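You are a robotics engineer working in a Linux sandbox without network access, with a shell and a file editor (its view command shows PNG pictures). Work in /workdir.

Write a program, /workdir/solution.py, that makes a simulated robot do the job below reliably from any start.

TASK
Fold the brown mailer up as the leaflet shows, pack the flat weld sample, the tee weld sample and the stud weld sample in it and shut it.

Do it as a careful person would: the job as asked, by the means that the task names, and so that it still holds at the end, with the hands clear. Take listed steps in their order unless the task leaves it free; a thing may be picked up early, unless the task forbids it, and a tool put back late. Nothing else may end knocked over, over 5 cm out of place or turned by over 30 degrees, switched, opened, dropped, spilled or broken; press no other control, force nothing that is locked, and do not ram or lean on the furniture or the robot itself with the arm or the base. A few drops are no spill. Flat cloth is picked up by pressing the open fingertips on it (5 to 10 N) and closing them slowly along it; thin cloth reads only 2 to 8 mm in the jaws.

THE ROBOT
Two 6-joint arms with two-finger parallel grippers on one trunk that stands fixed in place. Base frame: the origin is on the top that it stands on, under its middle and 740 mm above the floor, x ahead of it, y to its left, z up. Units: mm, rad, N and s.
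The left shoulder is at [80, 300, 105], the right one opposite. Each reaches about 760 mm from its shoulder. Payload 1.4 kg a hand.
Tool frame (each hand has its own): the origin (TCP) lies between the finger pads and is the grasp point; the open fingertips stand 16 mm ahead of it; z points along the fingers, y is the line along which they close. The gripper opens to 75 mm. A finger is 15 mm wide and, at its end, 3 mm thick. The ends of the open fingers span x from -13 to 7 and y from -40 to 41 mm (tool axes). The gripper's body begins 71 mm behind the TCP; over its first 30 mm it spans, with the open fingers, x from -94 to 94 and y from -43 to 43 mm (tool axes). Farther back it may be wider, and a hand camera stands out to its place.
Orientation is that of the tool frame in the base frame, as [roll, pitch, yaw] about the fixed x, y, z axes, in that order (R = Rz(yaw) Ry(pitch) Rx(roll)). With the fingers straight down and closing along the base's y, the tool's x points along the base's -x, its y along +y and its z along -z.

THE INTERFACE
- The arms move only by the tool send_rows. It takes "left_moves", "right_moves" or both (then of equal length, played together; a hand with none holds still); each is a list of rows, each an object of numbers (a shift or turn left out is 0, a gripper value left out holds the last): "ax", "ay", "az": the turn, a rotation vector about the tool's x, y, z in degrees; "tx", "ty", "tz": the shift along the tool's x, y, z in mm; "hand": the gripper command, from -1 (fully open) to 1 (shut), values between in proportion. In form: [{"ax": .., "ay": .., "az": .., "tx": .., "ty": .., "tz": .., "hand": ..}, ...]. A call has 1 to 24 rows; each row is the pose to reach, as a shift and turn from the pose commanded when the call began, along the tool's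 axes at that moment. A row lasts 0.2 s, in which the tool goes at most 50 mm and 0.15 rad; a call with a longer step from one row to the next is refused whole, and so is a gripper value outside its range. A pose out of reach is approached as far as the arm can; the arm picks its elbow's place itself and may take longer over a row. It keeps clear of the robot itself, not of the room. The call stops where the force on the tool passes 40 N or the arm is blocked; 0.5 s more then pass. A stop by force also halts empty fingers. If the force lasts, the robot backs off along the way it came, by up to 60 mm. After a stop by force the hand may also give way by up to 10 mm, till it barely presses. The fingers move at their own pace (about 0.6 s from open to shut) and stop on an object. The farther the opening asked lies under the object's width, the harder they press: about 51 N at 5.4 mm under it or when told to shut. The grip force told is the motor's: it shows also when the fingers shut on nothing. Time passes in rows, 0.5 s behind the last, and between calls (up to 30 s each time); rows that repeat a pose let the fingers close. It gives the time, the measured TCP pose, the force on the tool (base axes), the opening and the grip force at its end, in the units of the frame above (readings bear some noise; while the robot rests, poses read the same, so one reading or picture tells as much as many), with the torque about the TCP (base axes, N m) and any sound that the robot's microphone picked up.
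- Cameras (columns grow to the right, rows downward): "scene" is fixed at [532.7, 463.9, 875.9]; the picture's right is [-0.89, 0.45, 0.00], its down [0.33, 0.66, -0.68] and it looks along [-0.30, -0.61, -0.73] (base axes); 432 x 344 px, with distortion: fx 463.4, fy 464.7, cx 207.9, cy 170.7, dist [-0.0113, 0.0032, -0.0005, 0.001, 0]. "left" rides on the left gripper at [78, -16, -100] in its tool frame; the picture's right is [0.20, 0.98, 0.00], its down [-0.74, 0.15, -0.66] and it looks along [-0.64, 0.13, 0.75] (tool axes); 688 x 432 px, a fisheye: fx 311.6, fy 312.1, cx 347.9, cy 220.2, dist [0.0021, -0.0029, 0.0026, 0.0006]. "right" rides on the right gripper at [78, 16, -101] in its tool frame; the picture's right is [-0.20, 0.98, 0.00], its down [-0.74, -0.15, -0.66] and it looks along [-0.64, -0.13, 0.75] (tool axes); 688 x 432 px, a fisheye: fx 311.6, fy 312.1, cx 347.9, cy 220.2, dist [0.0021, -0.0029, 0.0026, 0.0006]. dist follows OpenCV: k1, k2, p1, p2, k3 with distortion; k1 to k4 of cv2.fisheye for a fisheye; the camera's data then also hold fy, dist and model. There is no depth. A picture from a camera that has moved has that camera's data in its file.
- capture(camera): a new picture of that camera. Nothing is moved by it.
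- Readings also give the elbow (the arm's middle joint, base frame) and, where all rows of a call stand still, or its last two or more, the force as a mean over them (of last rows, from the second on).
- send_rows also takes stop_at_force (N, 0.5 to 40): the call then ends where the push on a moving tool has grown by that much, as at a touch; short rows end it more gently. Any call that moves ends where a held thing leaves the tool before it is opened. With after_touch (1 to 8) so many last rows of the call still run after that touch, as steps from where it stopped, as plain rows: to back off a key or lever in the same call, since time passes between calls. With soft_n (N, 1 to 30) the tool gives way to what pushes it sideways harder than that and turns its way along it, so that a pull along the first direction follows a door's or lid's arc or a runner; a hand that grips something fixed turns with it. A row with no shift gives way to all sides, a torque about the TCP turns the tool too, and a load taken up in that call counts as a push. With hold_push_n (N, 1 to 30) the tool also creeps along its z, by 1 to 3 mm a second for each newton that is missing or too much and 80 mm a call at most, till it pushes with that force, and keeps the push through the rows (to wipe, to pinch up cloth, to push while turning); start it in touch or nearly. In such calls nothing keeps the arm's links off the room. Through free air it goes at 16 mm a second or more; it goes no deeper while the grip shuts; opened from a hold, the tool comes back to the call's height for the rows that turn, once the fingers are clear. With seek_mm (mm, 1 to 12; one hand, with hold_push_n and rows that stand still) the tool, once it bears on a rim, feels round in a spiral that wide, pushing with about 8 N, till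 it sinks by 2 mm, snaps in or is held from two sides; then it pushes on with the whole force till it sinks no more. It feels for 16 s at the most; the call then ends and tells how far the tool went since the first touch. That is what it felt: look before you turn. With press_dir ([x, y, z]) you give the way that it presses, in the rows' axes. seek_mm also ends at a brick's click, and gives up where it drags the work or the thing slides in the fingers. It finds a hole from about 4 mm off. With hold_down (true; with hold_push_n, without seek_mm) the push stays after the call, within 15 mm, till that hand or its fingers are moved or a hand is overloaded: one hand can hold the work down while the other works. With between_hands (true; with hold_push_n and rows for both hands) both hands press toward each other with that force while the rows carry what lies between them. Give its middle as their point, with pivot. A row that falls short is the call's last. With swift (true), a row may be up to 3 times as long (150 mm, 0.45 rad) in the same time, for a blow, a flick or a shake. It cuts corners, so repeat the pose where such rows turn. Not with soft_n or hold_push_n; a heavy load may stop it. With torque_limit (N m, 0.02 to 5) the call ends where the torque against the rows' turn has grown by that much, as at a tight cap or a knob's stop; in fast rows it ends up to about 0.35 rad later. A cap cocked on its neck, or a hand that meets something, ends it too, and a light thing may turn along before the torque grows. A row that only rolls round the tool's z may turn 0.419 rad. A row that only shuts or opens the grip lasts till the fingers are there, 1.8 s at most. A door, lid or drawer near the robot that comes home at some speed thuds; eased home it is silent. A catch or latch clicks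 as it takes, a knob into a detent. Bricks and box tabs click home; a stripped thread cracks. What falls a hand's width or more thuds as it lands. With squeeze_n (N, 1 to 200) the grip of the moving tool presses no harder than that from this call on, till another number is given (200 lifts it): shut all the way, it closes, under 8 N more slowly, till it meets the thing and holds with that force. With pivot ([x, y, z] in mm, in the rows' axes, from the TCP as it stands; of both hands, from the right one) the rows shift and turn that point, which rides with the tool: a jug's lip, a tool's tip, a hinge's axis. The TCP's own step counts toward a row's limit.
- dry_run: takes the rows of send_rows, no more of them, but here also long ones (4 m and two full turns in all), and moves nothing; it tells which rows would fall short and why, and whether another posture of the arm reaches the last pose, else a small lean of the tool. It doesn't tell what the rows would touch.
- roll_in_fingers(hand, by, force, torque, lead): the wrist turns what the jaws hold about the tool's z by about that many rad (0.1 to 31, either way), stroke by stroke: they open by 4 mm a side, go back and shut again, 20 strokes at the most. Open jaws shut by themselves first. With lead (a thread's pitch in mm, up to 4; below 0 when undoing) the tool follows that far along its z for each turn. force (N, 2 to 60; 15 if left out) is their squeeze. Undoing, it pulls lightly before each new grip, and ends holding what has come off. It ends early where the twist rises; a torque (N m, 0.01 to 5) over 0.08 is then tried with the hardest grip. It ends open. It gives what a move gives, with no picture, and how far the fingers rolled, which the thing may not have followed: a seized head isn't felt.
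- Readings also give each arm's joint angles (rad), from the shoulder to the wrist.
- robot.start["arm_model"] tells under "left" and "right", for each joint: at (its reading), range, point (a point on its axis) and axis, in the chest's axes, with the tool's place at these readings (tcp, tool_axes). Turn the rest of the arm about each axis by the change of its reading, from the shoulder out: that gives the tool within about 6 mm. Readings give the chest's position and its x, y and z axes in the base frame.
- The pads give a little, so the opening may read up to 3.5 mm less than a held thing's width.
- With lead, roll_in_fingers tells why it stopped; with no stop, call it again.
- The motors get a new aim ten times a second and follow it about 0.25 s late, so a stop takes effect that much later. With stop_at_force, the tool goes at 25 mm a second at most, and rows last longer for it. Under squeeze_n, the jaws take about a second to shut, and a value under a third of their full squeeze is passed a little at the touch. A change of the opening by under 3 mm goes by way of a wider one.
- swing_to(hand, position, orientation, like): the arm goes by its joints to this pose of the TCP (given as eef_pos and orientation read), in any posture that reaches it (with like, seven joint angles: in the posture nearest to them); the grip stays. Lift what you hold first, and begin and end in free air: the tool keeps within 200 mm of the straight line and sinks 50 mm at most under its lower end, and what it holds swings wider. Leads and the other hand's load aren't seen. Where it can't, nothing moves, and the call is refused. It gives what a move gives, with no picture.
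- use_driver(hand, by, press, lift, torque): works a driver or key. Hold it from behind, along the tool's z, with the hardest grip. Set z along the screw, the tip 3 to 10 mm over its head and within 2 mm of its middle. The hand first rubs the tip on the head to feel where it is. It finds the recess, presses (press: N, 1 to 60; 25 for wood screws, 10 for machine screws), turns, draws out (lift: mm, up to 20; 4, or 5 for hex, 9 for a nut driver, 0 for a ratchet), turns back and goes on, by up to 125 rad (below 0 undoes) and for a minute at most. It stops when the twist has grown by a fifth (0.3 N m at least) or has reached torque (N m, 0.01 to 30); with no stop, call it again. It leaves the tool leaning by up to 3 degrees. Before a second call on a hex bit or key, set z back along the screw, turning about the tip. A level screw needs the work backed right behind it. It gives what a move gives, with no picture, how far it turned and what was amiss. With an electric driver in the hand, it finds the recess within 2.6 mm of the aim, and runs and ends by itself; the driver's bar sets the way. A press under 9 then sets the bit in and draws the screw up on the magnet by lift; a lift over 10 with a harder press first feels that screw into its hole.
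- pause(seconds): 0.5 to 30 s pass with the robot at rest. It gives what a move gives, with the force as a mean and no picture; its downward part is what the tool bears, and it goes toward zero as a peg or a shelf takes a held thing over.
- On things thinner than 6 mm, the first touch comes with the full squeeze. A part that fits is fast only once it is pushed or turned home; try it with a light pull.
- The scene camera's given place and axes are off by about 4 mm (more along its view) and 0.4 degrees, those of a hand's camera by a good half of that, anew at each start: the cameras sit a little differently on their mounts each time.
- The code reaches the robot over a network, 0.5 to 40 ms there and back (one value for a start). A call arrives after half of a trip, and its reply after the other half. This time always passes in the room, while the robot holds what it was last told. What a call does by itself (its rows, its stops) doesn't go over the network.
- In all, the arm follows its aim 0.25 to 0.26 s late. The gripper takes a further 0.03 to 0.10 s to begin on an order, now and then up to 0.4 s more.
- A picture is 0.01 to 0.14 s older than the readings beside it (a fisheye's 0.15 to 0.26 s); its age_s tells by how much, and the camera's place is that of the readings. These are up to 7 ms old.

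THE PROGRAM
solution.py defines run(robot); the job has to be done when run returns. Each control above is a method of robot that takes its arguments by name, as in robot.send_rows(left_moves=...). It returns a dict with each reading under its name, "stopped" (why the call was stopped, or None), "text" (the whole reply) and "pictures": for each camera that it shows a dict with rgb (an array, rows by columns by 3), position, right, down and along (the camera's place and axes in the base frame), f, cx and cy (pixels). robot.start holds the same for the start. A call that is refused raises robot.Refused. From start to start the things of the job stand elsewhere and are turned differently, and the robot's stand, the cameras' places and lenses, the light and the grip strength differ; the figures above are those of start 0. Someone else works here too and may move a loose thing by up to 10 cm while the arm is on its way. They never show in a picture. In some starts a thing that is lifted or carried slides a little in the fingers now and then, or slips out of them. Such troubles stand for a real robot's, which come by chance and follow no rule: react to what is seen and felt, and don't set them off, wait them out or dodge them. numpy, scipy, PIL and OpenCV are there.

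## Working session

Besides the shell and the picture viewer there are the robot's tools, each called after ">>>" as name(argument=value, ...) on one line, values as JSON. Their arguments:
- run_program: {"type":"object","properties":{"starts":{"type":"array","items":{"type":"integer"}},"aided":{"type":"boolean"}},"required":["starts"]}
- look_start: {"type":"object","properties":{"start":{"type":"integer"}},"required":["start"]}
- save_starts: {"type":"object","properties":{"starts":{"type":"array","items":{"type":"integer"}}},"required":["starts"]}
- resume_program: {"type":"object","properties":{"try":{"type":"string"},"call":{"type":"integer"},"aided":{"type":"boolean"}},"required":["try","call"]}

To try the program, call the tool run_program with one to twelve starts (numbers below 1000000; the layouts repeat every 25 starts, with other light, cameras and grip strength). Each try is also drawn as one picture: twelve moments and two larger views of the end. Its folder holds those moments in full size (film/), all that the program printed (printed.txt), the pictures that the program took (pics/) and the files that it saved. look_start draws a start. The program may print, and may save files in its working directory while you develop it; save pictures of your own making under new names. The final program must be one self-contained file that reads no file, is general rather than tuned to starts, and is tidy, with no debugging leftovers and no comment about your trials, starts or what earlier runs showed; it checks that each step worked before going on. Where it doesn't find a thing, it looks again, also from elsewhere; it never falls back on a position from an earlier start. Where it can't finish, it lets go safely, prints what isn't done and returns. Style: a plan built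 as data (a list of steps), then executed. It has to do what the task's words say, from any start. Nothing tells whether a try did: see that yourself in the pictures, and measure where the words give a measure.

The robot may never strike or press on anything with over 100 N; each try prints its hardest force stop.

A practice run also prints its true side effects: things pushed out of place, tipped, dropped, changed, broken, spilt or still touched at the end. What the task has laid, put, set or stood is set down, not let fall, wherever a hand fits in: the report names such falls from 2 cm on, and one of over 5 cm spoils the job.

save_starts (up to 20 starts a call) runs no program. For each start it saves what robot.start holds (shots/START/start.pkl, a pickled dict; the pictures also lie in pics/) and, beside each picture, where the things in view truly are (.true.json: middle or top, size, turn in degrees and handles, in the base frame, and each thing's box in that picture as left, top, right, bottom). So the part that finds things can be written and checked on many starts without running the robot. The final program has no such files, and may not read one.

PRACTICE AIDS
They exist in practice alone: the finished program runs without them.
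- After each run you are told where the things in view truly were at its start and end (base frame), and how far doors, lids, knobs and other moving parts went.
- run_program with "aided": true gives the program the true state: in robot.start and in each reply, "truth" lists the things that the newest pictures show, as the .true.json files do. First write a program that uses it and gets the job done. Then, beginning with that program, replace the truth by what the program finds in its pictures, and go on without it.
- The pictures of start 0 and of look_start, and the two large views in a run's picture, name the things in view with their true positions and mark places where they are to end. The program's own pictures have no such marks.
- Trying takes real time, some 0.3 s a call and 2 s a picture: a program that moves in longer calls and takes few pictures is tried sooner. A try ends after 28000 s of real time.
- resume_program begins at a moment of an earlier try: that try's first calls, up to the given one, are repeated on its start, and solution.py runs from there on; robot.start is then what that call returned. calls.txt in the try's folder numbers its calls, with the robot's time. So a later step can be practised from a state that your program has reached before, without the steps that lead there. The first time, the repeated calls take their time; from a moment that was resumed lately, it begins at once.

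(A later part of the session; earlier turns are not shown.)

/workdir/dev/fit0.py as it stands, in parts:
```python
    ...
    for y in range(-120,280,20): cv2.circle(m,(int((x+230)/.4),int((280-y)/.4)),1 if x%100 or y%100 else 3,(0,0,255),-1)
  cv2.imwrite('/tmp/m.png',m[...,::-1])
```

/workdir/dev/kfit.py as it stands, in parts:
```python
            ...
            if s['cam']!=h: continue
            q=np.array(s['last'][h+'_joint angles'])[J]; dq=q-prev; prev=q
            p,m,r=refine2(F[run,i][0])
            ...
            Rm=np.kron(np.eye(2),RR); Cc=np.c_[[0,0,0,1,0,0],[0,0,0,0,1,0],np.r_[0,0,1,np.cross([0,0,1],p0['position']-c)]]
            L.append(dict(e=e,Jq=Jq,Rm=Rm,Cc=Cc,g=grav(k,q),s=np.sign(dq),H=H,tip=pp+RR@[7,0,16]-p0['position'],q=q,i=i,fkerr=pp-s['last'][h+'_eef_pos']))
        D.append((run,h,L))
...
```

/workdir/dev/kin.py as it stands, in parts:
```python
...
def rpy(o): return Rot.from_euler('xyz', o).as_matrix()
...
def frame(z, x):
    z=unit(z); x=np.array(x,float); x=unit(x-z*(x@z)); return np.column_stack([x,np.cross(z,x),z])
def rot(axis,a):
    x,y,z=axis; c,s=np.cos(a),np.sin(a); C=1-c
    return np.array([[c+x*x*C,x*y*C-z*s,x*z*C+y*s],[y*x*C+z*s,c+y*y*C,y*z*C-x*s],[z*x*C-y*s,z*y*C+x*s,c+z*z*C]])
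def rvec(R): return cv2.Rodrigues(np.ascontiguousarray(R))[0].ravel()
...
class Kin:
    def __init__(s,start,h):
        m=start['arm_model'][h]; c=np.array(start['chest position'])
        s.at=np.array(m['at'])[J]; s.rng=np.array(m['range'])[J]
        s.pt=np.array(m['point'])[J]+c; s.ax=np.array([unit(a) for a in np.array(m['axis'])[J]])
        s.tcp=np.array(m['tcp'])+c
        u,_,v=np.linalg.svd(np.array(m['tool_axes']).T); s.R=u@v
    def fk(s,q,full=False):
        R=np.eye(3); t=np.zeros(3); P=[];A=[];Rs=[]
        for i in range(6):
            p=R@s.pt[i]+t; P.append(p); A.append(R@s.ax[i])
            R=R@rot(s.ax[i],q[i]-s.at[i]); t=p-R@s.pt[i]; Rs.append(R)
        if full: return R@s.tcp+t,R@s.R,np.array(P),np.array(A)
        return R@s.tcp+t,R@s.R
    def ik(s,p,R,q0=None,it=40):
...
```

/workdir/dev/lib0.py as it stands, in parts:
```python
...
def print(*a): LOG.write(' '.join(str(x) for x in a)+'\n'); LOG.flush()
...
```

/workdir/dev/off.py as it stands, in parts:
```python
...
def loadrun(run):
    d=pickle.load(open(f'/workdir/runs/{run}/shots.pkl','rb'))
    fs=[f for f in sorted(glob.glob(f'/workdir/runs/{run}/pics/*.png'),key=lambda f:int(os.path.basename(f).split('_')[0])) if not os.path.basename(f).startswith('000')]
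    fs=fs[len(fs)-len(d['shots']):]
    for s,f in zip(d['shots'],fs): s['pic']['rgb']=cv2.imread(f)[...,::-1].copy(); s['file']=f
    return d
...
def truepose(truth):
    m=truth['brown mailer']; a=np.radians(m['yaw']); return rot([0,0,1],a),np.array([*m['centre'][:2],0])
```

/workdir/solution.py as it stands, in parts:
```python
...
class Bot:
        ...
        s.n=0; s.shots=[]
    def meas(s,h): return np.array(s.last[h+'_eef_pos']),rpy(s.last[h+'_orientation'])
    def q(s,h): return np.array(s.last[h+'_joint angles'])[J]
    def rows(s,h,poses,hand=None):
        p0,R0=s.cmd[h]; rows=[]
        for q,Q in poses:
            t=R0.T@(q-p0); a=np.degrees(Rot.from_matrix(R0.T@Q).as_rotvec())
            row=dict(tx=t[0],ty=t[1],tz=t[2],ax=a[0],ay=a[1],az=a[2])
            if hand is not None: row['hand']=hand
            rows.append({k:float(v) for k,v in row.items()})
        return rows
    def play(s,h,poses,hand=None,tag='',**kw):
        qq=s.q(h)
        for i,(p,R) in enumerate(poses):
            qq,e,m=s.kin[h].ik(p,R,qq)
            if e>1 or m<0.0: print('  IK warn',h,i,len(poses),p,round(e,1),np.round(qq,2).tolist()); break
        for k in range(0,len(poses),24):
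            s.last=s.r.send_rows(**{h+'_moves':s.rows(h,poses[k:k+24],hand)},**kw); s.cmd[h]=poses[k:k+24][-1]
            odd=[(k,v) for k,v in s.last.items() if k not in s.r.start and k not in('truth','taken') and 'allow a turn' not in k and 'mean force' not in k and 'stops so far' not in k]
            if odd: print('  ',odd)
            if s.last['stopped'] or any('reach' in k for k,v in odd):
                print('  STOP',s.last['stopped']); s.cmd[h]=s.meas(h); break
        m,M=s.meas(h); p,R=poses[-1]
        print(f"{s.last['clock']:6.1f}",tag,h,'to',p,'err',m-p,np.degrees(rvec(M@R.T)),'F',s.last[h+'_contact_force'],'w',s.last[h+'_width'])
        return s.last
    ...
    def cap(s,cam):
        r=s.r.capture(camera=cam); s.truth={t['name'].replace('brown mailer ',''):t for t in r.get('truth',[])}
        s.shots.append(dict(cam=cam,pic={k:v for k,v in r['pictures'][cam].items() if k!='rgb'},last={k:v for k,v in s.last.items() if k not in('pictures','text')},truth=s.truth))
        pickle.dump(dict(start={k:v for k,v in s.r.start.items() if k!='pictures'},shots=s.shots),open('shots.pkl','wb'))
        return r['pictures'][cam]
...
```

```bash
cd /workdir; cat > /tmp/t.py <<'E'
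import pickle,numpy as np,glob
np.set_printoptions(suppress=True,precision=1,linewidth=200)
o=pickle.load(open(sorted(glob.glob('runs/*/fr.pkl'))[-1],'rb'))
for a,b in list(zip(o,o[1:]))[:24]: print(b[1],b[2],'dcmd',(b[3]-a[3])*1000,'dq',(b[4]-a[4])*1000,'err',(b[4]-b[3])*1000,b[5])
import matplotlib; matplotlib.use('Agg'); import matplotlib.pyplot as plt
f,ax=plt.subplots(2,6,figsize=(18,6))
for a,b in zip(o,o[1:]):
    if b[1]==0: continue
    for j in range(6): ax[int(b[0]=='left'),j].plot(np.clip((b[3]-a[4])[j]*1000,-60,60),(b[4]-b[3])[j]*1000,'.',c='rgb'[b[2]])
plt.tight_layout(); plt.savefig('/tmp/m.png',dpi=90)
E
python3 /tmp/t.py
```

```text
1 1 dcmd [-5.4  5.7  3.7  5.9  0.5 11. ] dq [ -4.  10.   1. -12.  17.  17.] err [ 2.6  1.  -3.5 -3.1 -2.1 -6.4] [-4.8, -4.6, -2.2]
2 2 dcmd [ 0. -0.  0.  0.  0.  0.] dq [0. 2. 0. 0. 0. 2.] err [ 2.6  3.  -3.5 -3.1 -2.2 -4.4] [-4.9, -4.3, -0.9]
3 0 dcmd [ -48.7  -35.2  -28.1  108.2  -87.  -121.8] dq [ -50.  -35.  -21.   98.  -77. -105.] err [  1.3   3.2   3.5 -13.3   7.9  12.4] [-1.2, 0.9, -2.8]
4 1 dcmd [-7.8 -2.6  0.2 -5.6 25.8 20.2] dq [-7.  0. -1.  5.  9. -2.] err [ 2.1  5.9  2.4 -2.7 -9.  -9.8] [0.3, 0.5, -2.8]
5 2 dcmd [-0.  -0.1  0.1 -0.  -0.   0. ] dq [ 0.  0. -4.  0.  4.  0.] err [ 2.1  6.  -1.7 -2.7 -4.9 -9.8] [-1.4, -0.3, -3.0]
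6 0 dcmd [-90.9 -49.1   9.  -55.6  -8.4  56.3] dq [-96. -49.   9. -42.   0.  55.] err [ -3.    6.   -1.7  10.9   3.5 -11.1] [5.6, 4.0, 2.5]
7 1 dcmd [ 21.1 -11.1  -3.9  41.   12.8  13.2] dq [ 19. -10.  -2.  18.   1.  15.] err [ -5.2   7.1   0.2 -12.1  -8.3  -9.3] [2.6, 1.8, -1.4]
8 2 dcmd [-0.  -0.1  0.1 -0.1  0.  -0.1] dq [0. 0. 0. 1. 0. 2.] err [ -5.1   7.2   0.1 -11.   -8.3  -7.2] [3.7, 1.5, -0.3]
9 0 dcmd [  88.7   18.4   14.    -9.1 -156.9 -148.2] dq [  91.    8.   16.    0. -132. -126.] err [-2.9 -3.2  2.  -1.9 16.6 15. ] [-1.0, -1.2, 1.9]
10 1 dcmd [ -0.7  -9.6  -0.9   1.8   0.7 -10.1] dq [ -2.   0.   0.   0. -11. -19.] err [-4.1  6.4  2.9 -3.7  4.9  6.1] [-2.0, -2.1, -3.9]
11 2 dcmd [-0.  -0.1  0.1 -0.   0.  -0. ] dq [ 2.  0. -4.  0.  0. -2.] err [-2.1  6.4 -1.2 -3.7  4.9  4.1] [-1.2, -1.6, -2.7]
12 0 dcmd [ 56.1  85.8   5.4 -57.4 195.2  37.3] dq [ 52.  75.  11. -47. 173.  16.] err [ -6.3  -4.4   4.4   6.7 -17.3 -17.3] [-2.0, -1.1, 1.9]
13 1 dcmd [  8.8 -10.9   9.3  -0.6 -25.1  -6.2] dq [ 9. -7.  7. -2.  0.  4.] err [-6.  -0.5  2.1  5.3  7.8 -7. ] [6.2, 4.0, 1.4]
14 2 dcmd [ 0.  -0.  -0.   0.1 -0.  -0. ] dq [0. 0. 0. 0. 0. 0.] err [-6.  -0.5  2.2  5.2  7.8 -7. ] [4.5, 3.6, 0.4]
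15 0 dcmd [-35.8  -7.7 -48.3 -16.9 -28.1  11.4] dq [-28.  -3. -47. -12. -26.  12.] err [ 1.7  4.2  3.5 10.   9.9 -6.5] [-0.5, -0.8, -2.3]
16 1 dcmd [  2.3   7.6 -16.6   5.3  24.4  -6.1] dq [  0.   3. -16.   0.   2.   0.] err [ -0.6  -0.4   4.1   4.7 -12.5  -0.4] [-5.3, -3.2, -1.9]
17 2 dcmd [-0.  -0.  -0.   0.1 -0.   0. ] dq [ 0. -1.  0.  0.  1.  0.] err [ -0.6  -1.4   4.2   4.7 -11.5  -0.4] [-0.2, 0.5, 0.7]
18 0 dcmd [ -45.6    6.9   53.7  114.8  -78.9 -146.2] dq [ -45.    5.   44.   94.  -56. -128.] err [ -0.   -3.2  -5.6 -16.1  11.4  17.8] [-0.4, 0.3, 1.7]
19 1 dcmd [ -1.1  -4.5   7.8   3.9 -32.6 -23.9] dq [  0.   0.  15.  11. -33. -31.] err [ 1.1  1.2  1.7 -9.  11.  10.7] [3.9, 2.7, 1.6]
20 2 dcmd [-0.  -0.1  0.  -0.1 -0.   0. ] dq [ 0. -2.  0.  0. -3. -3.] err [ 1.1 -0.7  1.6 -9.   8.   7.7] [4.1, 3.6, 1.3]
21 0 dcmd [ 85.8   2.3 -34.6 -57.6 111.7 316.4] dq [ 89.   0. -35. -40.  94. 291.] err [  4.2  -3.    1.3   8.7  -9.7 -17.7] [-2.7, -2.8, -2.6]
22 1 dcmd [  8.7   2.5  -0.9  -5.2  21.  -45.1] dq [  3.   4.  -1.  -5.  17. -12.] err [ -1.4  -1.5   1.1   8.9 -13.7  15.3] [-4.6, -5.8, -1.8]
23 2 dcmd [ 0.   0.1 -0.3  0.3  0.1  0.1] dq [ 2.  1.  0. -2.  6. -5.] err [ 0.5 -0.6  1.4  6.6 -7.8 10.3] [-4.1, -4.6, -0.9]
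24 0 dcmd [ -59.8  -22.   -22.4   25.  -130.8  104.1] dq [ -59.  -17.  -23.   16. -114.   83.] err [  1.4   4.4   0.8  -2.4   9.  -10.8] [4.2, 4.3, 0.4]Traceback (most recent call last):
  File "/tmp/t.py", line 5, in <module>
    import matplotlib; matplotlib.use('Agg'); import matplotlib.pyplot as plt
    ^^^^^^^^^^^^^^^^^
ModuleNotFoundError: No module named 'matplotlib'
```

```bash
cd /workdir
cat > dev/lib0.py <<'E'
LOG=open('log.txt','w')
def print(*a): LOG.write(' '.join(str(x) for x in a)+'\n'); LOG.flush()
TIP=np.array([5.,0,16])
CAL={3:dict(right=[0.37,-0.35,1.4,-0.36,0.23,0.03],left=[-1.03,1.58,-1.44,4.2,3.87,0.97]),13:dict(right=[-0.8,-1.2,2.19,-1.13,-2.65,-0.61],left=[-0.54,0.11,0.94,0.64,-0.09,1.82])}
FLEX=np.array([0,.63,-2.26,12.2,3.9,0])/1000
def sd(a): return np.sin(np.radians(a))
def cd(a): return np.cos(np.radians(a))
def grav(k,q):
    p,R,P,A=k.fk(q,True); ms=[(1.3,(P[1]+P[2])/2,2),(1.0,(P[2]+P[3])/2,3),(0.45,(P[3]+P[4])/2,4),(0.4,P[5],5),(0.8,p+R@[-35,0,-80],6)]
    return np.array([sum(A[j]@np.cross(c-P[j],[0,0,-9.81*m]) for m,c,n in ms if j<n)/1000 for j in range(6)])
H=dict(L='left',R='right')
class Bot:
    """poses are (tip, R) in the mailer frame"""
    def __init__(s, robot, cal=3):
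        s.r=robot; s.last=robot.start; s.shots=[]
        st=robot.start if 'arm_model' in robot.start else pickle.load(open(f'/workdir/shots/{cal}/start.pkl','rb'))
        s.kin={h:Kin(st,H[h]) for h in H}; s.off={h:np.radians(CAL[cal][H[h]]) for h in H}
        s.cmd={h:s.meas(h) for h in H}; s.T={}; s.upd(); s.reframe()
    def upd(s,r=None):
        for t in (r or s.last).get('truth',[]): s.T[t['name'].replace('brown mailer ','')]=t
    def reframe(s):
        m=s.T['brown mailer']; s.c=np.array([*m['centre'][:2],0.]); s.M=rot([0,0,1],np.radians(m['yaw']))
    def meas(s,h): return np.array(s.last[H[h]+'_eef_pos']),rpy(s.last[H[h]+'_orientation'])
    def q(s,h): return np.array(s.last[H[h]+'_joint angles'])[J]
    def totrue(s,h,pose):
        k=s.kin[h]; q=k.ik(*pose,s.q(h))[0]; p,R=k.fk(q+s.off[h]+FLEX*grav(k,q)); return s.M.T@(p+R@TIP-s.c),s.M.T@R
    def toq(s,h,tip,R,q0):
        k=s.kin[h]; R=s.M@R; q,e,_=k.ik(s.c+s.M@tip-R@TIP,R,q0,80); q=q-s.off[h]-FLEX*grav(k,q)
        if e>1 or np.minimum(q-k.rng[:,0],k.rng[:,1]-q).min()<0.02: print('  IK warn',h,tip,round(e,1),np.round(q,2).tolist())
        return q
    def tip(s,h): return s.totrue(h,s.meas(h))
    def goal(s,h): return s.totrue(h,s.cmd[h])
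    def send(s,paths,hands={},tag='',**kw):
        n=max(len(v) for v in paths.values()); paths={h:v+[v[-1]]*(n-len(v)) for h,v in paths.items()}
        for k in range(0,n,24):
            a={}
            for h,v in paths.items():
                p0,R0=s.cmd[h]; rows=[]
                for p,R in v[k:k+24]:
                    row=dict(zip(('tx','ty','tz','ax','ay','az'),map(float,np.r_[R0.T@(p-p0),np.degrees(rvec(R0.T@R))])))
                    if hands.get(h) is not None: row['hand']=float(1-2*hands[h]/75)
                    rows.append(row)
                a[H[h]+'_moves']=rows; s.cmd[h]=(p,R)
            s.last=s.r.send_rows(**a,**kw); s.upd()
            odd=[(k,v) for k,v in s.last.items() if not k.startswith(('left_','right_','chest','clock','text','stopped','truth','pictures','stops so')) and 'allow a turn' not in k]
            if odd: print('  ',odd)
            if s.last['stopped'] or any('reach' in k for k,v in odd):
                print('  STOP',s.last['stopped'])
                for h in paths: s.cmd[h]=s.meas(h)
                break
        for h in paths:
            g=s.goal(h)[0]
            print(f"{s.last['clock']:.0f}",tag,h,g,'e',s.tip(h)[0]-g,'F',np.round(s.M.T@s.last[H[h]+'_contact_force']).astype(int),*(['w',s.last[H[h]+'_width']] if h in hands and hands[h] is not None else []),s.state())
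        return s.last
    def state(s):
        m=s.T['brown mailer']; d=s.M.T@(m['centre']-s.c); y=(m['yaw']-np.degrees(np.arctan2(s.M[1,0],s.M[0,0]))+180)%360-180
        cur={t['name'].replace('brown mailer ','') for t in s.last.get('truth',[])}
        return (f"M{d[0]:.0f},{d[1]:.0f},{d[2]:.0f},{y:.0f},t{m['tilt']} " if np.abs(d-[0,0,2]).max()>1.5 or abs(y)>1.5 else '')+' '.join(''.join(w[0] for w in k.split())+('=' if k in cur else '?')+f"{t['now']:.0f}" for k,t in sorted(s.T.items()) if 'now' in t and abs(t['now'])>1)
    def path(s,h,pts,step=30,rstep=0.12,rest=0):
        p0,R0=s.goal(h); q=s.q(h); out=[]
        for pt in pts:
            p,R=(np.array(pt[0],float),pt[1]) if len(pt)==2 else (np.array(pt,float),R0)
            rv=rvec(R0.T@R); n=max(1,int(np.ceil(max(np.linalg.norm(p-p0)/step,np.linalg.norm(rv)/rstep))))
            for i in range(1,n+1):
                q=s.toq(h,p0+(p-p0)*i/n,R0@Rot.from_rotvec(rv*i/n).as_matrix(),q); out.append(s.kin[h].fk(q))
            p0,R0=p,R
        return out+[out[-1]]*rest
    def go(s,h,*pts,w=None,step=30,rest=0,**kw): return s.send({h:s.path(h,pts,step,rest=rest)},{h:w},**kw)
    def go2(s,L,R,wl=None,wr=None,step=30,rest=0,**kw): return s.send({'L':s.path('L',L,step,rest=rest),'R':s.path('R',R,step,rest=rest)},{'L':wl,'R':wr},**kw)
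    def jq(s,h,q1,w=None,**kw):
        k=s.kin[h]; q0=k.ik(*s.cmd[h],s.q(h))[0]; n=1; q1=np.array(q1)
        while True:
            poses=[k.fk(q0+(q1-q0)*i/n) for i in range(n+1)]
            if all(np.linalg.norm(a[0]-b[0])<40 and np.linalg.norm(rvec(a[1].T@b[1]))<0.13 for a,b in zip(poses,poses[1:])): break
            n+=1
        return s.send({h:poses[1:]},{h:w},**kw)
    def goq(s,h,tip,R,w=None,**kw): return s.jq(h,s.toq(h,np.array(tip,float),R,s.kin[h].at),w,**kw)
    def cap(s,cam):
        cam=H.get(cam,cam); r=s.r.capture(camera=cam); s.upd(r)
        s.shots.append(dict(cam=cam,pic={k:v for k,v in r['pictures'][cam].items() if k!='rgb'},last={k:v for k,v in s.last.items() if k not in('pictures','text')},truth=dict(s.T)))
        pickle.dump(dict(start={k:v for k,v in s.r.start.items() if k!='pictures'},shots=s.shots),open('shots.pkl','wb'))
        return r['pictures'][cam]
E
cat > dev/last <<'E'
#!/bin/bash
# last [cols scale]: log of the newest run + montage of its pictures
d=$(ls -d /workdir/runs/* | tail -1); cat $d/log.txt | sed 's/  */ /g; s/\[ /[/g; s/\. / /g; s/\.\]/]/g' | cut -c1-220; tail -5 $d/printed.txt; cd $d/pics; f=$(ls *.png | sort -n | grep -v ^000); [ -n "$f" ] && /workdir/dev/mont ${1:-3} ${2:-0.7} $f; echo $d
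E
chmod +x dev/last; dev/mk <<'E'
def run(robot):
    b=Bot(robot)
    RL=frame([-0.5,0,-0.87],[1,0,0])
    b.goq('L',(70,30,30),RL,w=0)
    b.go('L',(70,30,8),rest=1); b.go('L',(70,30,-2),step=3,rest=1)
    RR=frame([0,sd(5),-cd(5)],[0,1,0])
    b.goq('R',(-45,-125,30),RR,w=0)
    for z in (6,2,-1,-2.5):
        b.go('R',(-45,-123,z),rest=1)
    b.cap('R')
    for y in (-118,-113,-108,-104):
        b.go('R',(-45,y,-1.5),step=3,rest=1)
    b.cap('R')
    for a in (5,10,15,25,40,60,90):
        b.go('R',(-45,-51.5-52*cd(a),48*sd(a)),step=4)
        if a in(15,60): b.cap('R')
    b.go('R',(-45,-130,50),step=15)
    b.cap('R'); b.cap('scene')
E
```

```text
(no output)
```

>>> run_program(starts=[3], aided=true)

```text
start 3: the program ran to its end; ended at 27 s after 26 calls; force stops 0; side effects: post box is still touched; picture: runs/008_start3/film.png
truly, at the start (base frame, mm): brown mailer middle [223.0, -50.0, 2.0], turned 75.0 degrees; flat weld sample middle [326.0, 233.0, 9.0], turned 83.0 degrees; brown mailer inside top [219.0, -49.0, 3.0], turned 75.0 degrees; tee weld sample middle [134.0, 122.0, 9.0], turned -169.0 degrees; stud weld sample middle [-3.0, 135.0, 11.0], turned 159.0 degrees; brown mailer left front ear middle [274.0, -174.0, 2.0], turned to -0.0 degrees (shut 90.0, open 0.0); brown mailer right inner wall middle [271.0, 130.0, 2.0], turned to -0.0 degrees (shut 90.0, open 0.0); brown mailer right wall top middle [262.0, 98.0, 2.0], turned to -0.0 degrees (shut 90.0, open 0.0); brown mailer left inner wall middle [176.0, -229.0, 2.0], turned to -0.0 degrees (shut 90.0, open 0.0); brown mailer left wall top middle [184.0, -198.0, 2.0], turned to -0.0 degrees (shut 90.0, open 0.0); brown mailer left outer wall middle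 [193.0, -165.0, 2.0], turned to -0.0 degrees (shut 90.0, open 0.0); brown mailer front wall middle [302.0, -71.0, 2.0], turned to 0.0 degrees (shut 90.0, open 0.0); brown mailer right front ear middle [328.0, 34.0, 2.0], turned to -0.0 degrees (shut 90.0, open 0.0); brown mailer right outer wall middle [253.0, 65.0, 2.0], turned to -0.0 degrees (shut 90.0, open 0.0); brown mailer right back ear middle [173.0, 75.0, 2.0], turned to 0.0 degrees (shut 90.0, open 0.0); brown mailer left back ear middle [118.0, -133.0, 2.0], turned to 0.0 degrees (shut 90.0, open 0.0)
truly, at the end (base frame, mm): brown mailer middle [223.0, -52.0, 2.0], turned 75.0 degrees; flat weld sample middle [326.0, 233.0, 9.0], turned 83.0 degrees; brown mailer inside top [219.0, -51.0, 3.0], turned 75.0 degrees; tee weld sample middle [134.0, 122.0, 9.0], turned -169.0 degrees; stud weld sample middle [-3.0, 135.0, 11.0], turned 159.0 degrees; brown mailer right outer wall middle [253.0, 64.0, 2.0], turned to 0.1 degrees (shut 90.0, open 0.0); brown mailer right back ear middle [173.0, 73.0, 2.0], turned to 0.1 degrees (shut 90.0, open 0.0); brown mailer right wall top middle [262.0, 96.0, 2.0], turned to -0.0 degrees (shut 90.0, open 0.0); brown mailer back wall middle [144.0, -31.0, 2.0], turned to 0.1 degrees (shut 90.0, open 0.0); brown mailer front wall middle [302.0, -72.0, 2.0], turned to 0.0 degrees (shut 90.0, open 0.0); brown mailer left front ear middle [274.0, -176.0, 2.0], turned to -0.0 degrees (shut 90.0, open 0.0); brown mailer right inner wall middle [270.0, 128.0, 2.0], turned to -0.0 degrees (shut 90.0, open 0.0); brown mailer right front ear middle [328.0, 32.0, 2.0], turned to 0.0 degrees (shut 90.0, open 0.0); brown mailer right lid wing middle [91.0, 86.0, 2.0], turned to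 -0.0 degrees (shut 90.0, open 0.0); brown mailer lid middle [66.0, -10.0, 2.0], turned to -0.0 degrees (shut 90.0, open 0.0); brown mailer left outer wall middle [193.0, -167.0, 2.0], turned to -0.0 degrees (shut 90.0, open 0.0)
truly, parts that move: brown mailer left front ear turns from 90 (shut) to 0 (open) degrees: -0 at the start, -0 to -0 on the way, -0 at the end; brown mailer right inner wall turns from 90 (shut) to 0 (open) degrees: -0 at the start, -0 to -0 on the way, -0 at the end; brown mailer right wall top turns from 90 (shut) to 0 (open) degrees: -0 at the start, -0 to -0 on the way, -0 at the end; brown mailer left inner wall turns from 90 (shut) to 0 (open) degrees: -0 at the start, -0 to -0 on the way, -0 at the end; brown mailer left wall top turns from 90 (shut) to 0 (open) degrees: -0 at the start, -0 to -0 on the way, -0 at the end; brown mailer left outer wall turns from 90 (shut) to 0 (open) degrees: -0 at the start, -0 to -0 on the way, -0 at the end; brown mailer front wall turns from 90 (shut) to 0 (open) degrees: 0 at the start, 0 to 0 on the way, 0 at the end; brown mailer right front ear turns from 90 (shut) to 0 (open) degrees: -0 at the start, -0 to -0 on the way, 0 at the end
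```

```bash
/workdir/dev/last
```

```text
4 L [70.2 30.2 30 ] e [5.7 1.7 -1.1] F [-3 -4 1] w 0.0 
5 L [70.2 30.2 8 ] e [5.8 1.6 2 ] F [-1 0 4] 
6 L [70.2 30.2 -2 ] e [4.9 3.6 6.2] F [7 2 26] 
8 R [-45 -125 30] e [-1 -0.8 1.8] F [-1 0 2] w 0.0 
9 R [-45 -123 6] e [1.4 -1.3 0.6] F [0 -1 2] 
10 R [-45 -123 2] e [0.7 -1.3 0.7] F [-1 1 3] 
11 R [-45 -123 -1] e [0 -0.6 0.7] F [0 0 2] 
12 R [-45.1 -123 -2.5] e [0.1 -0.6 1.3] F [-1 0 2] 
13 R [-45 -118 -1.5] e [0.5 -4.1 0.1] F [3 -6 4] 
14 R [-45 -113 -1.5] e [0.1 -8.1 -0.5] F [2 -9 6] 
15 R [-45 -108 -1.5] e [0.1 -12.6 -0.8] F [1 -9 8] 
16 R [-45 -104 -1.5] e [0.3 -16.3 -0.9] F [-1 -9 8] 
17 R [-45 -103.3 4.2] e [0.3 -6.2 -3.3] F [2 -4 -1] 
18 R [-45 -102.7 8.4] e [-0.8 -1.6 -2.4] F [0 0 -4] 
19 R [-45 -101.7 12.4] e [-1.5 -2.2 -2.2] F [0 -1 -4] 
20 R [-45 -98.6 20.3] e [-1 -1.1 -2.3] F [-1 1 -3] 
22 R [-45 -91.3 30.9] e [0.4 -2.2 -2.3] F [3 -4 -1] 
23 R [-45 -77.5 41.6] e [-0.8 -1.7 -2.6] F [3 -4 -1] 
25 R [-45 -51.5 48 ] e [0.9 -2.4 -0.4] F [3 -4 0] 
27 R [-45 -130 50] e [3.5 -1 0.9] F [-4 5 -1] M-2,-1,2,0,t0 
/workdir/runs/008_start3
```

View /tmp/m.png

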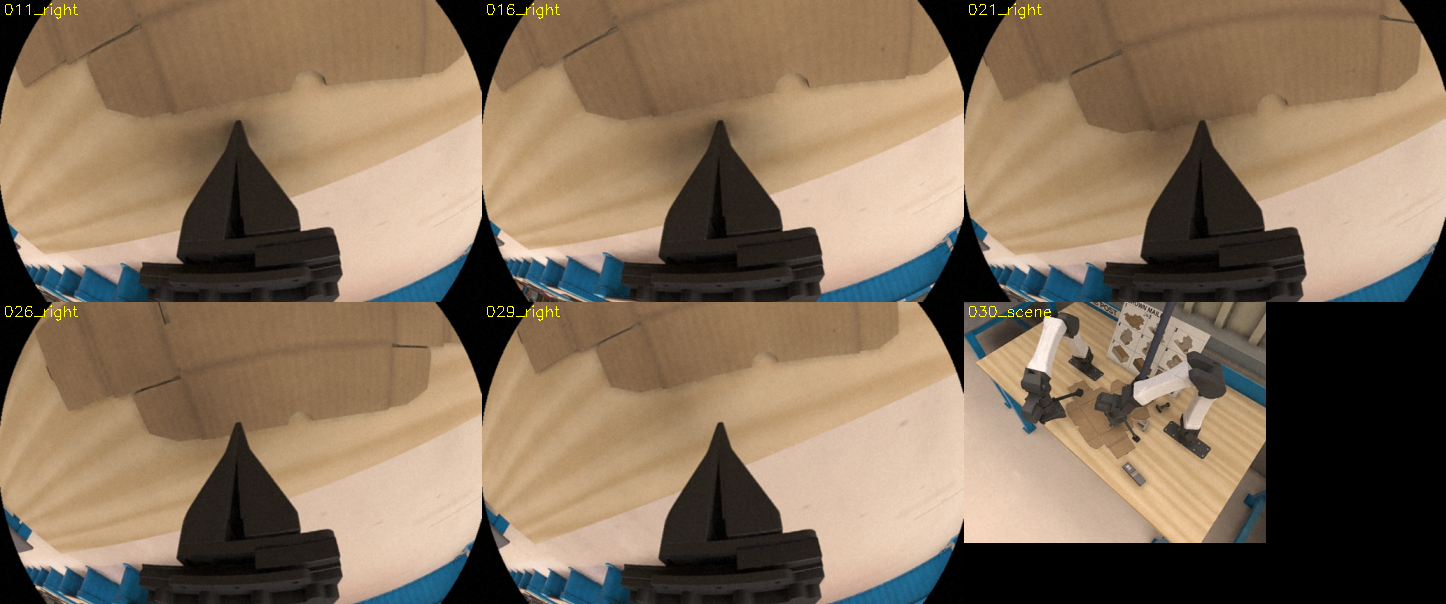

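```bash
cd /workdir; dev/mk <<'E'
def run(robot):
    b=Bot(robot)
    RL=frame([-0.5,0,-0.87],[1,0,0])
    b.goq('L',(65,30,30),RL,w=0)
    b.go('L',(65,30,8),rest=1); b.go('L',(65,30,0),step=3,rest=1)
    RR=frame([0,sd(5),-cd(5)],[0,1,0])
    b.goq('R',(-45,-120,30),RR,w=0)
    b.go('R',(-45,-119,6),rest=1); b.go('R',(-45,-119,-2.5),step=3,rest=1)
    b.go('R',(-45,-100,-2),step=4)
    for z in (0,2,4,6,9,13):
        b.go('R',(-45,-98,z),step=0.7)
    b.cap('R')
    for a in (25,40,60,90):
        b.go('R',(-45,-51.5-46*cd(a),46*sd(a)),step=4)
    b.cap('R')
    b.go('R',(-45,-130,50),step=15)
    b.cap('R')
E
```

```text
(no output)
```

>>> run_program(starts=[3], aided=true)

```text
start 3: the program ran to its end; ended at 27 s after 21 calls; force stops 0; side effects: post box is still touched; picture: runs/009_start3/film.png
truly, at the start (base frame, mm): brown mailer middle [223.0, -50.0, 2.0], turned 75.0 degrees; flat weld sample middle [326.0, 233.0, 9.0], turned 83.0 degrees; brown mailer inside top [219.0, -49.0, 3.0], turned 75.0 degrees; tee weld sample middle [134.0, 122.0, 9.0], turned -169.0 degrees; stud weld sample middle [-3.0, 135.0, 11.0], turned 159.0 degrees; brown mailer left front ear middle [274.0, -174.0, 2.0], turned to -0.0 degrees (shut 90.0, open 0.0); brown mailer right inner wall middle [271.0, 130.0, 2.0], turned to -0.0 degrees (shut 90.0, open 0.0); brown mailer right wall top middle [262.0, 98.0, 2.0], turned to -0.0 degrees (shut 90.0, open 0.0); brown mailer left inner wall middle [176.0, -229.0, 2.0], turned to -0.0 degrees (shut 90.0, open 0.0); brown mailer left wall top middle [184.0, -198.0, 2.0], turned to -0.0 degrees (shut 90.0, open 0.0); brown mailer left outer wall middle [193.0, -165.0, 2.0], turned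 to -0.0 degrees (shut 90.0, open 0.0); brown mailer front wall middle [302.0, -71.0, 2.0], turned to 0.0 degrees (shut 90.0, open 0.0); brown mailer right front ear middle [328.0, 34.0, 2.0], turned to -0.0 degrees (shut 90.0, open 0.0); brown mailer right outer wall middle [253.0, 65.0, 2.0], turned to -0.0 degrees (shut 90.0, open 0.0); brown mailer right back ear middle [173.0, 75.0, 2.0], turned to 0.0 degrees (shut 90.0, open 0.0); brown mailer left back ear middle [118.0, -133.0, 2.0], turned to 0.0 degrees (shut 90.0, open 0.0)
truly, at the end (base frame, mm): brown mailer middle [223.0, -51.0, 2.0], turned 75.0 degrees; flat weld sample middle [326.0, 233.0, 9.0], turned 83.0 degrees; brown mailer inside top [219.0, -50.0, 3.0], turned 75.0 degrees; tee weld sample middle [134.0, 122.0, 9.0], turned -169.0 degrees; stud weld sample middle [-3.0, 135.0, 11.0], turned 159.0 degrees; brown mailer right outer wall middle [253.0, 64.0, 2.0], turned to 0.1 degrees (shut 90.0, open 0.0); brown mailer right back ear middle [173.0, 73.0, 2.0], turned to 0.1 degrees (shut 90.0, open 0.0); brown mailer right wall top middle [262.0, 96.0, 2.0], turned to -0.0 degrees (shut 90.0, open 0.0); brown mailer back wall middle [143.0, -30.0, 2.0], turned to 0.0 degrees (shut 90.0, open 0.0); brown mailer front wall middle [302.0, -73.0, 2.0], turned to 1.3 degrees (shut 90.0, open 0.0); brown mailer left front ear middle [273.0, -176.0, 2.0], turned to -0.0 degrees (shut 90.0, open 0.0); brown mailer right front ear middle [328.0, 32.0, 2.0], turned to 0.0 degrees (shut 90.0, open 0.0); brown mailer right inner wall middle [271.0, 128.0, 2.0], turned to -0.0 degrees (shut 90.0, open 0.0); brown mailer right lid wing middle [91.0, 86.0, 2.0], turned to 0.0 degrees (shut 90.0, open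 0.0); brown mailer lid middle [66.0, -9.0, 2.0], turned to -0.0 degrees (shut 90.0, open 0.0); brown mailer left outer wall middle [192.0, -166.0, 2.0], turned to -0.0 degrees (shut 90.0, open 0.0)
truly, parts that move: brown mailer left front ear turns from 90 (shut) to 0 (open) degrees: -0 at the start, -0 to -0 on the way, -0 at the end; brown mailer right inner wall turns from 90 (shut) to 0 (open) degrees: -0 at the start, -0 to -0 on the way, -0 at the end; brown mailer right wall top turns from 90 (shut) to 0 (open) degrees: -0 at the start, -0 to -0 on the way, -0 at the end; brown mailer left inner wall turns from 90 (shut) to 0 (open) degrees: -0 at the start, -0 to -0 on the way, -0 at the end; brown mailer left wall top turns from 90 (shut) to 0 (open) degrees: -0 at the start, -0 to -0 on the way, -0 at the end; brown mailer left outer wall turns from 90 (shut) to 0 (open) degrees: -0 at the start, -0 to -0 on the way, -0 at the end; brown mailer front wall turns from 90 (shut) to 0 (open) degrees: 0 at the start, 0 to 1.3 on the way, 1.3 at the end; brown mailer right front ear turns from 90 (shut) to 0 (open) degrees: -0 at the start, -0 to -0 on the way, 0 at the end
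```

```bash
/workdir/dev/last
```

```text
4 L [65.2 30.2 30 ] e [5.7 1.2 -0.9] F [-3 -4 1] w 0.0 
5 L [65.2 30.2 8 ] e [5.8 1.5 2.7] F [0 0 4] 
6 L [65.2 30.2 0 ] e [4.9 3 6 ] F [7 1 24] 
8 R [-45 -120 30] e [1.5 -1.2 0.3] F [-2 2 1] w 0.0 
9 R [-45 -119 6] e [2 -1.3 0.5] F [-1 0 4] 
10 R [-45.1 -119 -2.4] e [0.4 -0.8 1.6] F [-1 1 2] 
12 R [-45 -100 -2] e [-0 -15.6 -0.3] F [0 -10 7] 
13 R [-45 -98 0] e [0.6 -10 -0.9] F [1 -5 1] 
14 R [-45 -98 2] e [0.7 -10.1 -2.5] F [0 -4 -1] 
16 R [-45 -98 4] e [0.8 -10.1 -4.2] F [1 -5 -3] 
17 R [-45 -98 6] e [0.3 -10 -5.2] F [0 -3 -4] fw=1
18 R [-45 -98 9] e [-0.8 -1.5 -2.3] F [2 -3 -2] fw=1
20 R [-45 -98 13] e [-1.2 -1.9 -3 ] F [-1 0 -3] fw=1
21 R [-45.1 -93.2 19.5] e [-0.1 -2.5 -2.3] F [3 -4 0] fw=1
22 R [-45 -86.7 29.6] e [0.6 -1.5 -2.2] F [0 -1 -4] fw=1
24 R [-45 -74.5 39.9] e [0.9 -2 -0.2] F [3 -3 0] fw=1
26 R [-45 -51.5 46 ] e [0.7 -2.5 -1 ] F [4 -5 1] fw=1
27 R [-45 -130 50] e [1.6 -0.8 -0.6] F [-3 6 -2] fw=1
/workdir/runs/009_start3
```

View /tmp/m.png

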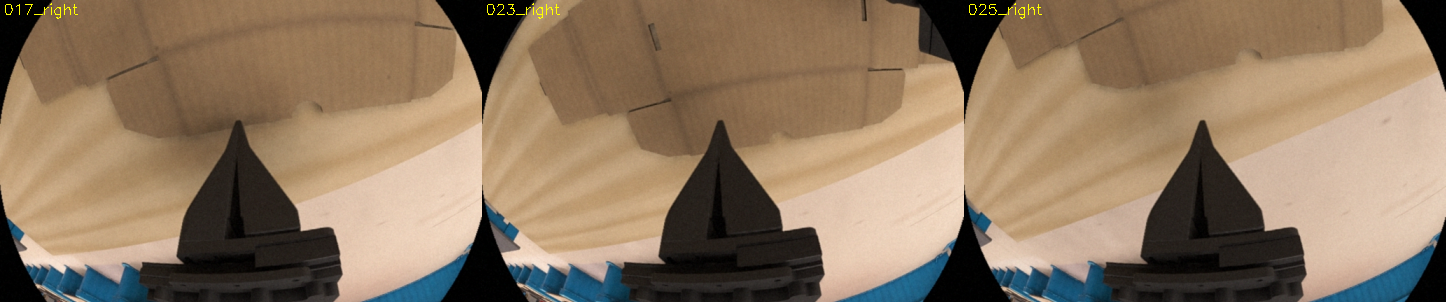

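```bash
cd /workdir; dev/mk <<'E'
def run(robot):
    b=Bot(robot)
    RL=frame([-0.5,0,-0.87],[1,0,0])
    b.goq('L',(65,30,30),RL,w=0)
    b.go('L',(65,30,8),rest=1); b.go('L',(65,30,0),step=3,rest=1)
    for tilt,pre in((5,-85),(25,-90),(25,-80)):
        RR=frame([0,sd(tilt),-cd(tilt)],[0,1,0])
        b.goq('R',(-45,-120,30),RR,w=0)
        b.go('R',(-45,-119,6),rest=1); b.go('R',(-45,-119,-2.5),step=3,rest=1)
        b.go('R',(-45,-100,-1),step=4)
        b.go('R',(-45,-98,0),step=1)
        b.go('R',(-45,pre,0),step=3)
        for z in (3,6,9,13,18):
            b.go('R',(-45,pre,z),step=0.7)
        b.cap('R')
        if b.T['front wall']['now']>8: break
        b.go('R',(-45,-110,30))
    for a in (40,60,90):
        b.go('R',(-45,-51.5-44*cd(a),44*sd(a)),step=4)
    b.cap('R')
    b.go('R',(-45,-130,50),step=15)
    b.go('R',(-45,-130,50),rest=10)
    b.cap('R')
E
```

```text
(no output)
```

>>> run_program(starts=[3], aided=true)

```text
start 3: the program ran to its end; ended at 66 s after 49 calls; force stops 0; side effects: post box is still touched; picture: runs/010_start3/film.png
truly, at the start (base frame, mm): brown mailer middle [223.0, -50.0, 2.0], turned 75.0 degrees; flat weld sample middle [326.0, 233.0, 9.0], turned 83.0 degrees; brown mailer inside top [219.0, -49.0, 3.0], turned 75.0 degrees; tee weld sample middle [134.0, 122.0, 9.0], turned -169.0 degrees; stud weld sample middle [-3.0, 135.0, 11.0], turned 159.0 degrees; brown mailer left front ear middle [274.0, -174.0, 2.0], turned to -0.0 degrees (shut 90.0, open 0.0); brown mailer right inner wall middle [271.0, 130.0, 2.0], turned to -0.0 degrees (shut 90.0, open 0.0); brown mailer right wall top middle [262.0, 98.0, 2.0], turned to -0.0 degrees (shut 90.0, open 0.0); brown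 mailer left inner wall middle [176.0, -229.0, 2.0], turned to -0.0 degrees (shut 90.0, open 0.0); brown mailer left wall top middle [184.0, -198.0, 2.0], turned to -0.0 degrees (shut 90.0, open 0.0); brown mailer left outer wall middle [193.0, -165.0, 2.0], turned to -0.0 degrees (shut 90.0, open 0.0); brown mailer front wall middle [302.0, -71.0, 2.0], turned to 0.0 degrees (shut 90.0, open 0.0); brown mailer right front ear middle [328.0, 34.0, 2.0], turned to -0.0 degrees (shut 90.0, open 0.0); brown mailer right outer wall middle [253.0, 65.0, 2.0], turned to -0.0 degrees (shut 90.0, open 0.0); brown mailer right back ear middle [173.0, 75.0, 2.0], turned to 0.0 degrees (shut 90.0, open 0.0); brown mailer left back ear middle [118.0, -133.0, 2.0], turned to 0.0 degrees (shut 90.0, open 0.0)
truly, at the end (base frame, mm): brown mailer middle [218.0, -54.0, 2.0], turned 72.0 degrees; flat weld sample middle [326.0, 233.0, 9.0], turned 83.0 degrees; brown mailer inside top [214.0, -53.0, 3.0], turned 72.0 degrees; tee weld sample middle [134.0, 122.0, 9.0], turned -169.0 degrees; stud weld sample middle [-3.0, 135.0, 11.0], turned 159.0 degrees; brown mailer right outer wall middle [254.0, 59.0, 2.0], turned to 0.1 degrees (shut 90.0, open 0.0); brown mailer right back ear middle [174.0, 72.0, 2.0], turned to 0.1 degrees (shut 90.0, open 0.0); brown mailer right wall top middle [264.0, 91.0, 2.0], turned to -0.0 degrees (shut 90.0, open 0.0); brown mailer back wall middle [140.0, -30.0, 2.0], turned to 0.0 degrees (shut 90.0, open 0.0); brown mailer front wall middle [296.0, -79.0, 2.0], turned to -0.0 degrees (shut 90.0, open 0.0); brown mailer right front ear middle [327.0, 24.0, 2.0], turned to 0.0 degrees (shut 90.0, open 0.0); brown mailer left front ear middle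 [262.0, -181.0, 2.0], turned to 0.0 degrees (shut 90.0, open 0.0); brown mailer right inner wall middle [274.0, 123.0, 2.0], turned to -0.0 degrees (shut 90.0, open 0.0); brown mailer right lid wing middle [93.0, 89.0, 2.0], turned to 0.0 degrees (shut 90.0, open 0.0); brown mailer lid middle [63.0, -5.0, 2.0], turned to -0.0 degrees (shut 90.0, open 0.0); brown mailer left outer wall middle [182.0, -168.0, 2.0], turned to 0.1 degrees (shut 90.0, open 0.0)
truly, parts that move: brown mailer left front ear turns from 90 (shut) to 0 (open) degrees: -0 at the start, -0 to -0 on the way, 0 at the end; brown mailer right inner wall turns from 90 (shut) to 0 (open) degrees: -0 at the start, -0 to -0 on the way, -0 at the end; brown mailer right wall top turns from 90 (shut) to 0 (open) degrees: -0 at the start, -0 to -0 on the way, -0 at the end; brown mailer left inner wall turns from 90 (shut) to 0 (open) degrees: -0 at the start, -0 to -0 on the way, -0 at the end; brown mailer left wall top turns from 90 (shut) to 0 (open) degrees: -0 at the start, -0 to -0 on the way, -0 at the end; brown mailer left outer wall turns from 90 (shut) to 0 (open) degrees: -0 at the start, -0 to 0.1 on the way, 0.1 at the end; brown mailer front wall turns from 90 (shut) to 0 (open) degrees: 0 at the start, 0 to 2.7 on the way, -0 at the end; brown mailer right front ear turns from 90 (shut) to 0 (open) degrees: -0 at the start, -0 to -0 on the way, 0 at the end
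```

```bash
/workdir/dev/last
```

```text
4 L [65.2 30.2 30 ] e [5.6 1.3 -0.5] F [-3 -4 1] w 0.0 
5 L [65.2 30.2 8 ] e [5.2 1.9 2 ] F [0 0 4] 
6 L [65.2 30.2 0 ] e [3.9 2.9 6.7] F [7 1 24] 
8 R [-45 -120 30] e [-1.1 -0.5 1.5] F [-1 0 1] w 0.0 
9 R [-45 -119 6] e [1.4 -1.2 0.9] F [0 -1 2] 
10 R [-45.1 -119 -2.4] e [0.3 -1.2 1.6] F [-1 0 2] 
12 R [-45 -100 -1] e [1.2 -13 -1.2] F [2 -9 5] 
13 R [-45 -98 0] e [1.9 -10 -1.6] F [1 -5 2] 
14 R [-45 -85 0] e [2 -21.6 -1.9] F [1 -11 6] 
16 R [-45 -85 3] e [2 -21.8 -4.5] F [-1 -9 0] 
17 R [-45 -85 6] e [-2.3 -18.5 -5.9] F [-5 -6 -3] M-2,3,2,-1,t0 
19 R [-45 -85 9] e [-3.8 -17.7 -7.2] F [-3 -5 -4] M-2,4,2,-2,t0 fw=3
20 R [-45 -85 13] e [-1.2 -2.6 -2.4] F [2 -3 -2] M-3,4,2,-3,t0 
23 R [-45 -85 18] e [-0.5 -0.8 -3 ] F [0 0 -3] M-3,4,2,-3,t0 
23 R [-45 -110 30] e [2.4 -4 -0.2] F [-4 4 -1] M-3,4,2,-3,t0 
25 R [-45 -120 30] e [1.8 -6.6 -2.9] F [-4 6 0] w 0.0 M-3,4,2,-3,t0 
26 R [-45 -119 6] e [-0.5 1 4.6] F [-2 2 1] M-3,4,2,-3,t0 
27 R [-45 -119 -2.5] e [-1.1 1.4 4.2] F [1 -1 6] M-3,4,2,-3,t0 
28 R [-45 -100 -1] e [-0.5 -10.1 1.9] F [-2 -14 14] M-3,4,2,-3,t0 
30 R [-45 -98 0] e [-0.3 -11.1 1.2] F [0 -13 13] M-3,4,2,-3,t0 
31 R [-45 -90 0] e [-0.2 -12 1 ] F [-1 -15 14] M-3,4,2,-3,t0 
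32 R [-45 -90 3] e [0.7 -9.2 -1.5] F [-2 -4 9] M-4,4,2,-3,t0 
34 R [-45 -90 6] e [0.5 -2.1 -1.1] F [-4 5 0] M-4,4,2,-3,t0 
35 R [-45 -90 9] e [-0.7 -1.2 -2.5] F [-1 0 -3] M-4,4,2,-3,t0 
37 R [-45 -90 13] e [-0.9 -0.9 -4 ] F [1 -1 -4] M-4,4,2,-3,t0 
39 R [-45 -90 18] e [0 -1.5 -3.3] F [-2 0 -3] M-4,4,2,-3,t0 
40 R [-45 -110 30] e [3.1 -1.3 -2.4] F [-3 5 1] M-4,4,2,-3,t0 
41 R [-45 -120 30] e [2.8 0.3 -2.1] F [-4 7 0] w 0.0 M-4,4,2,-3,t0 
42 R [-45 -119 6] e [1.4 1.6 2.3] F [1 1 3] M-4,4,2,-3,t0 
43 R [-45 -119 -2.5] e [0.8 2.1 4.4] F [1 -2 5] M-4,4,2,-3,t0 
44 R [-45 -100 -1] e [1.3 -11.5 1 ] F [-1 -15 16] M-4,4,2,-3,t0 
46 R [-45 -98 0] e [1.8 -12.4 0.5] F [-1 -14 14] M-4,4,2,-3,t0 
47 R [-45 -80 0] e [1.8 -18.5 -0.5] F [-2 -17 20] M-4,4,2,-3,t0 
49 R [-45 -80 3] e [3.1 -17.9 -2.3] F [-2 -7 6] M-5,4,2,-3,t0 
50 R [-45 -80 6] e [3.3 -16 -4.5] F [1 -12 10] M-5,4,2,-3,t0 
52 R [-45 -80 9] e [3.5 -16.1 -7.1] F [-2 -11 5] M-5,4,2,-3,t0 
54 R [-45 -80 13] e [-0.8 -2.3 -2 ] F [-2 1 -1] M-5,4,2,-3,t0 
56 R [-45 -80 18] e [-0.5 -2 -3.5] F [3 -5 -1] M-5,4,2,-3,t0 
57 R [-45 -110 30.1] e [3.4 -1 -1.6] F [-3 7 0] M-5,4,2,-3,t0 
59 R [-45 -85.2 28.3] e [-2.6 1.2 0.4] F [4 -7 0] M-5,4,2,-3,t0 
60 R [-45 -73.5 38.1] e [-2.6 -0.5 -1.4] F [3 -6 0] M-5,4,2,-3,t0 
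62 R [-45 -51.5 44 ] e [-2.8 -0.5 -0.4] F [4 -6 0] M-5,4,2,-3,t0 
 IK warn R [-45 -116.9 49 ] 0.0 [0.36, 0.68, 1.3, 1.52, 1.32, 0.58]
 IK warn R [-45 -130 50] 0.0 [0.34, 0.73, 1.22, 1.56, 1.32, 0.56]
 [('right hand out of reach, approached as far as the arm can', 'row 6 (row 6: joint 4 at its end (1 is at the shoulder); short by 5.0 mm and 0.0 rad)')]
 STOP None
64 R [-42 -124.5 48.8] e [0 0 0] F [-3 7 0] M-5,4,2,-3,t0 
 IK warn R [-45 -130 50] 0.0 [0.34, 0.71, 1.25, 1.53, 1.32, 0.57]
66 R [-45 -130 50] e [-2.4 1.7 -0.7] F [-4 7 0] M-5,4,2,-3,t0 
/workdir/runs/010_start3
```

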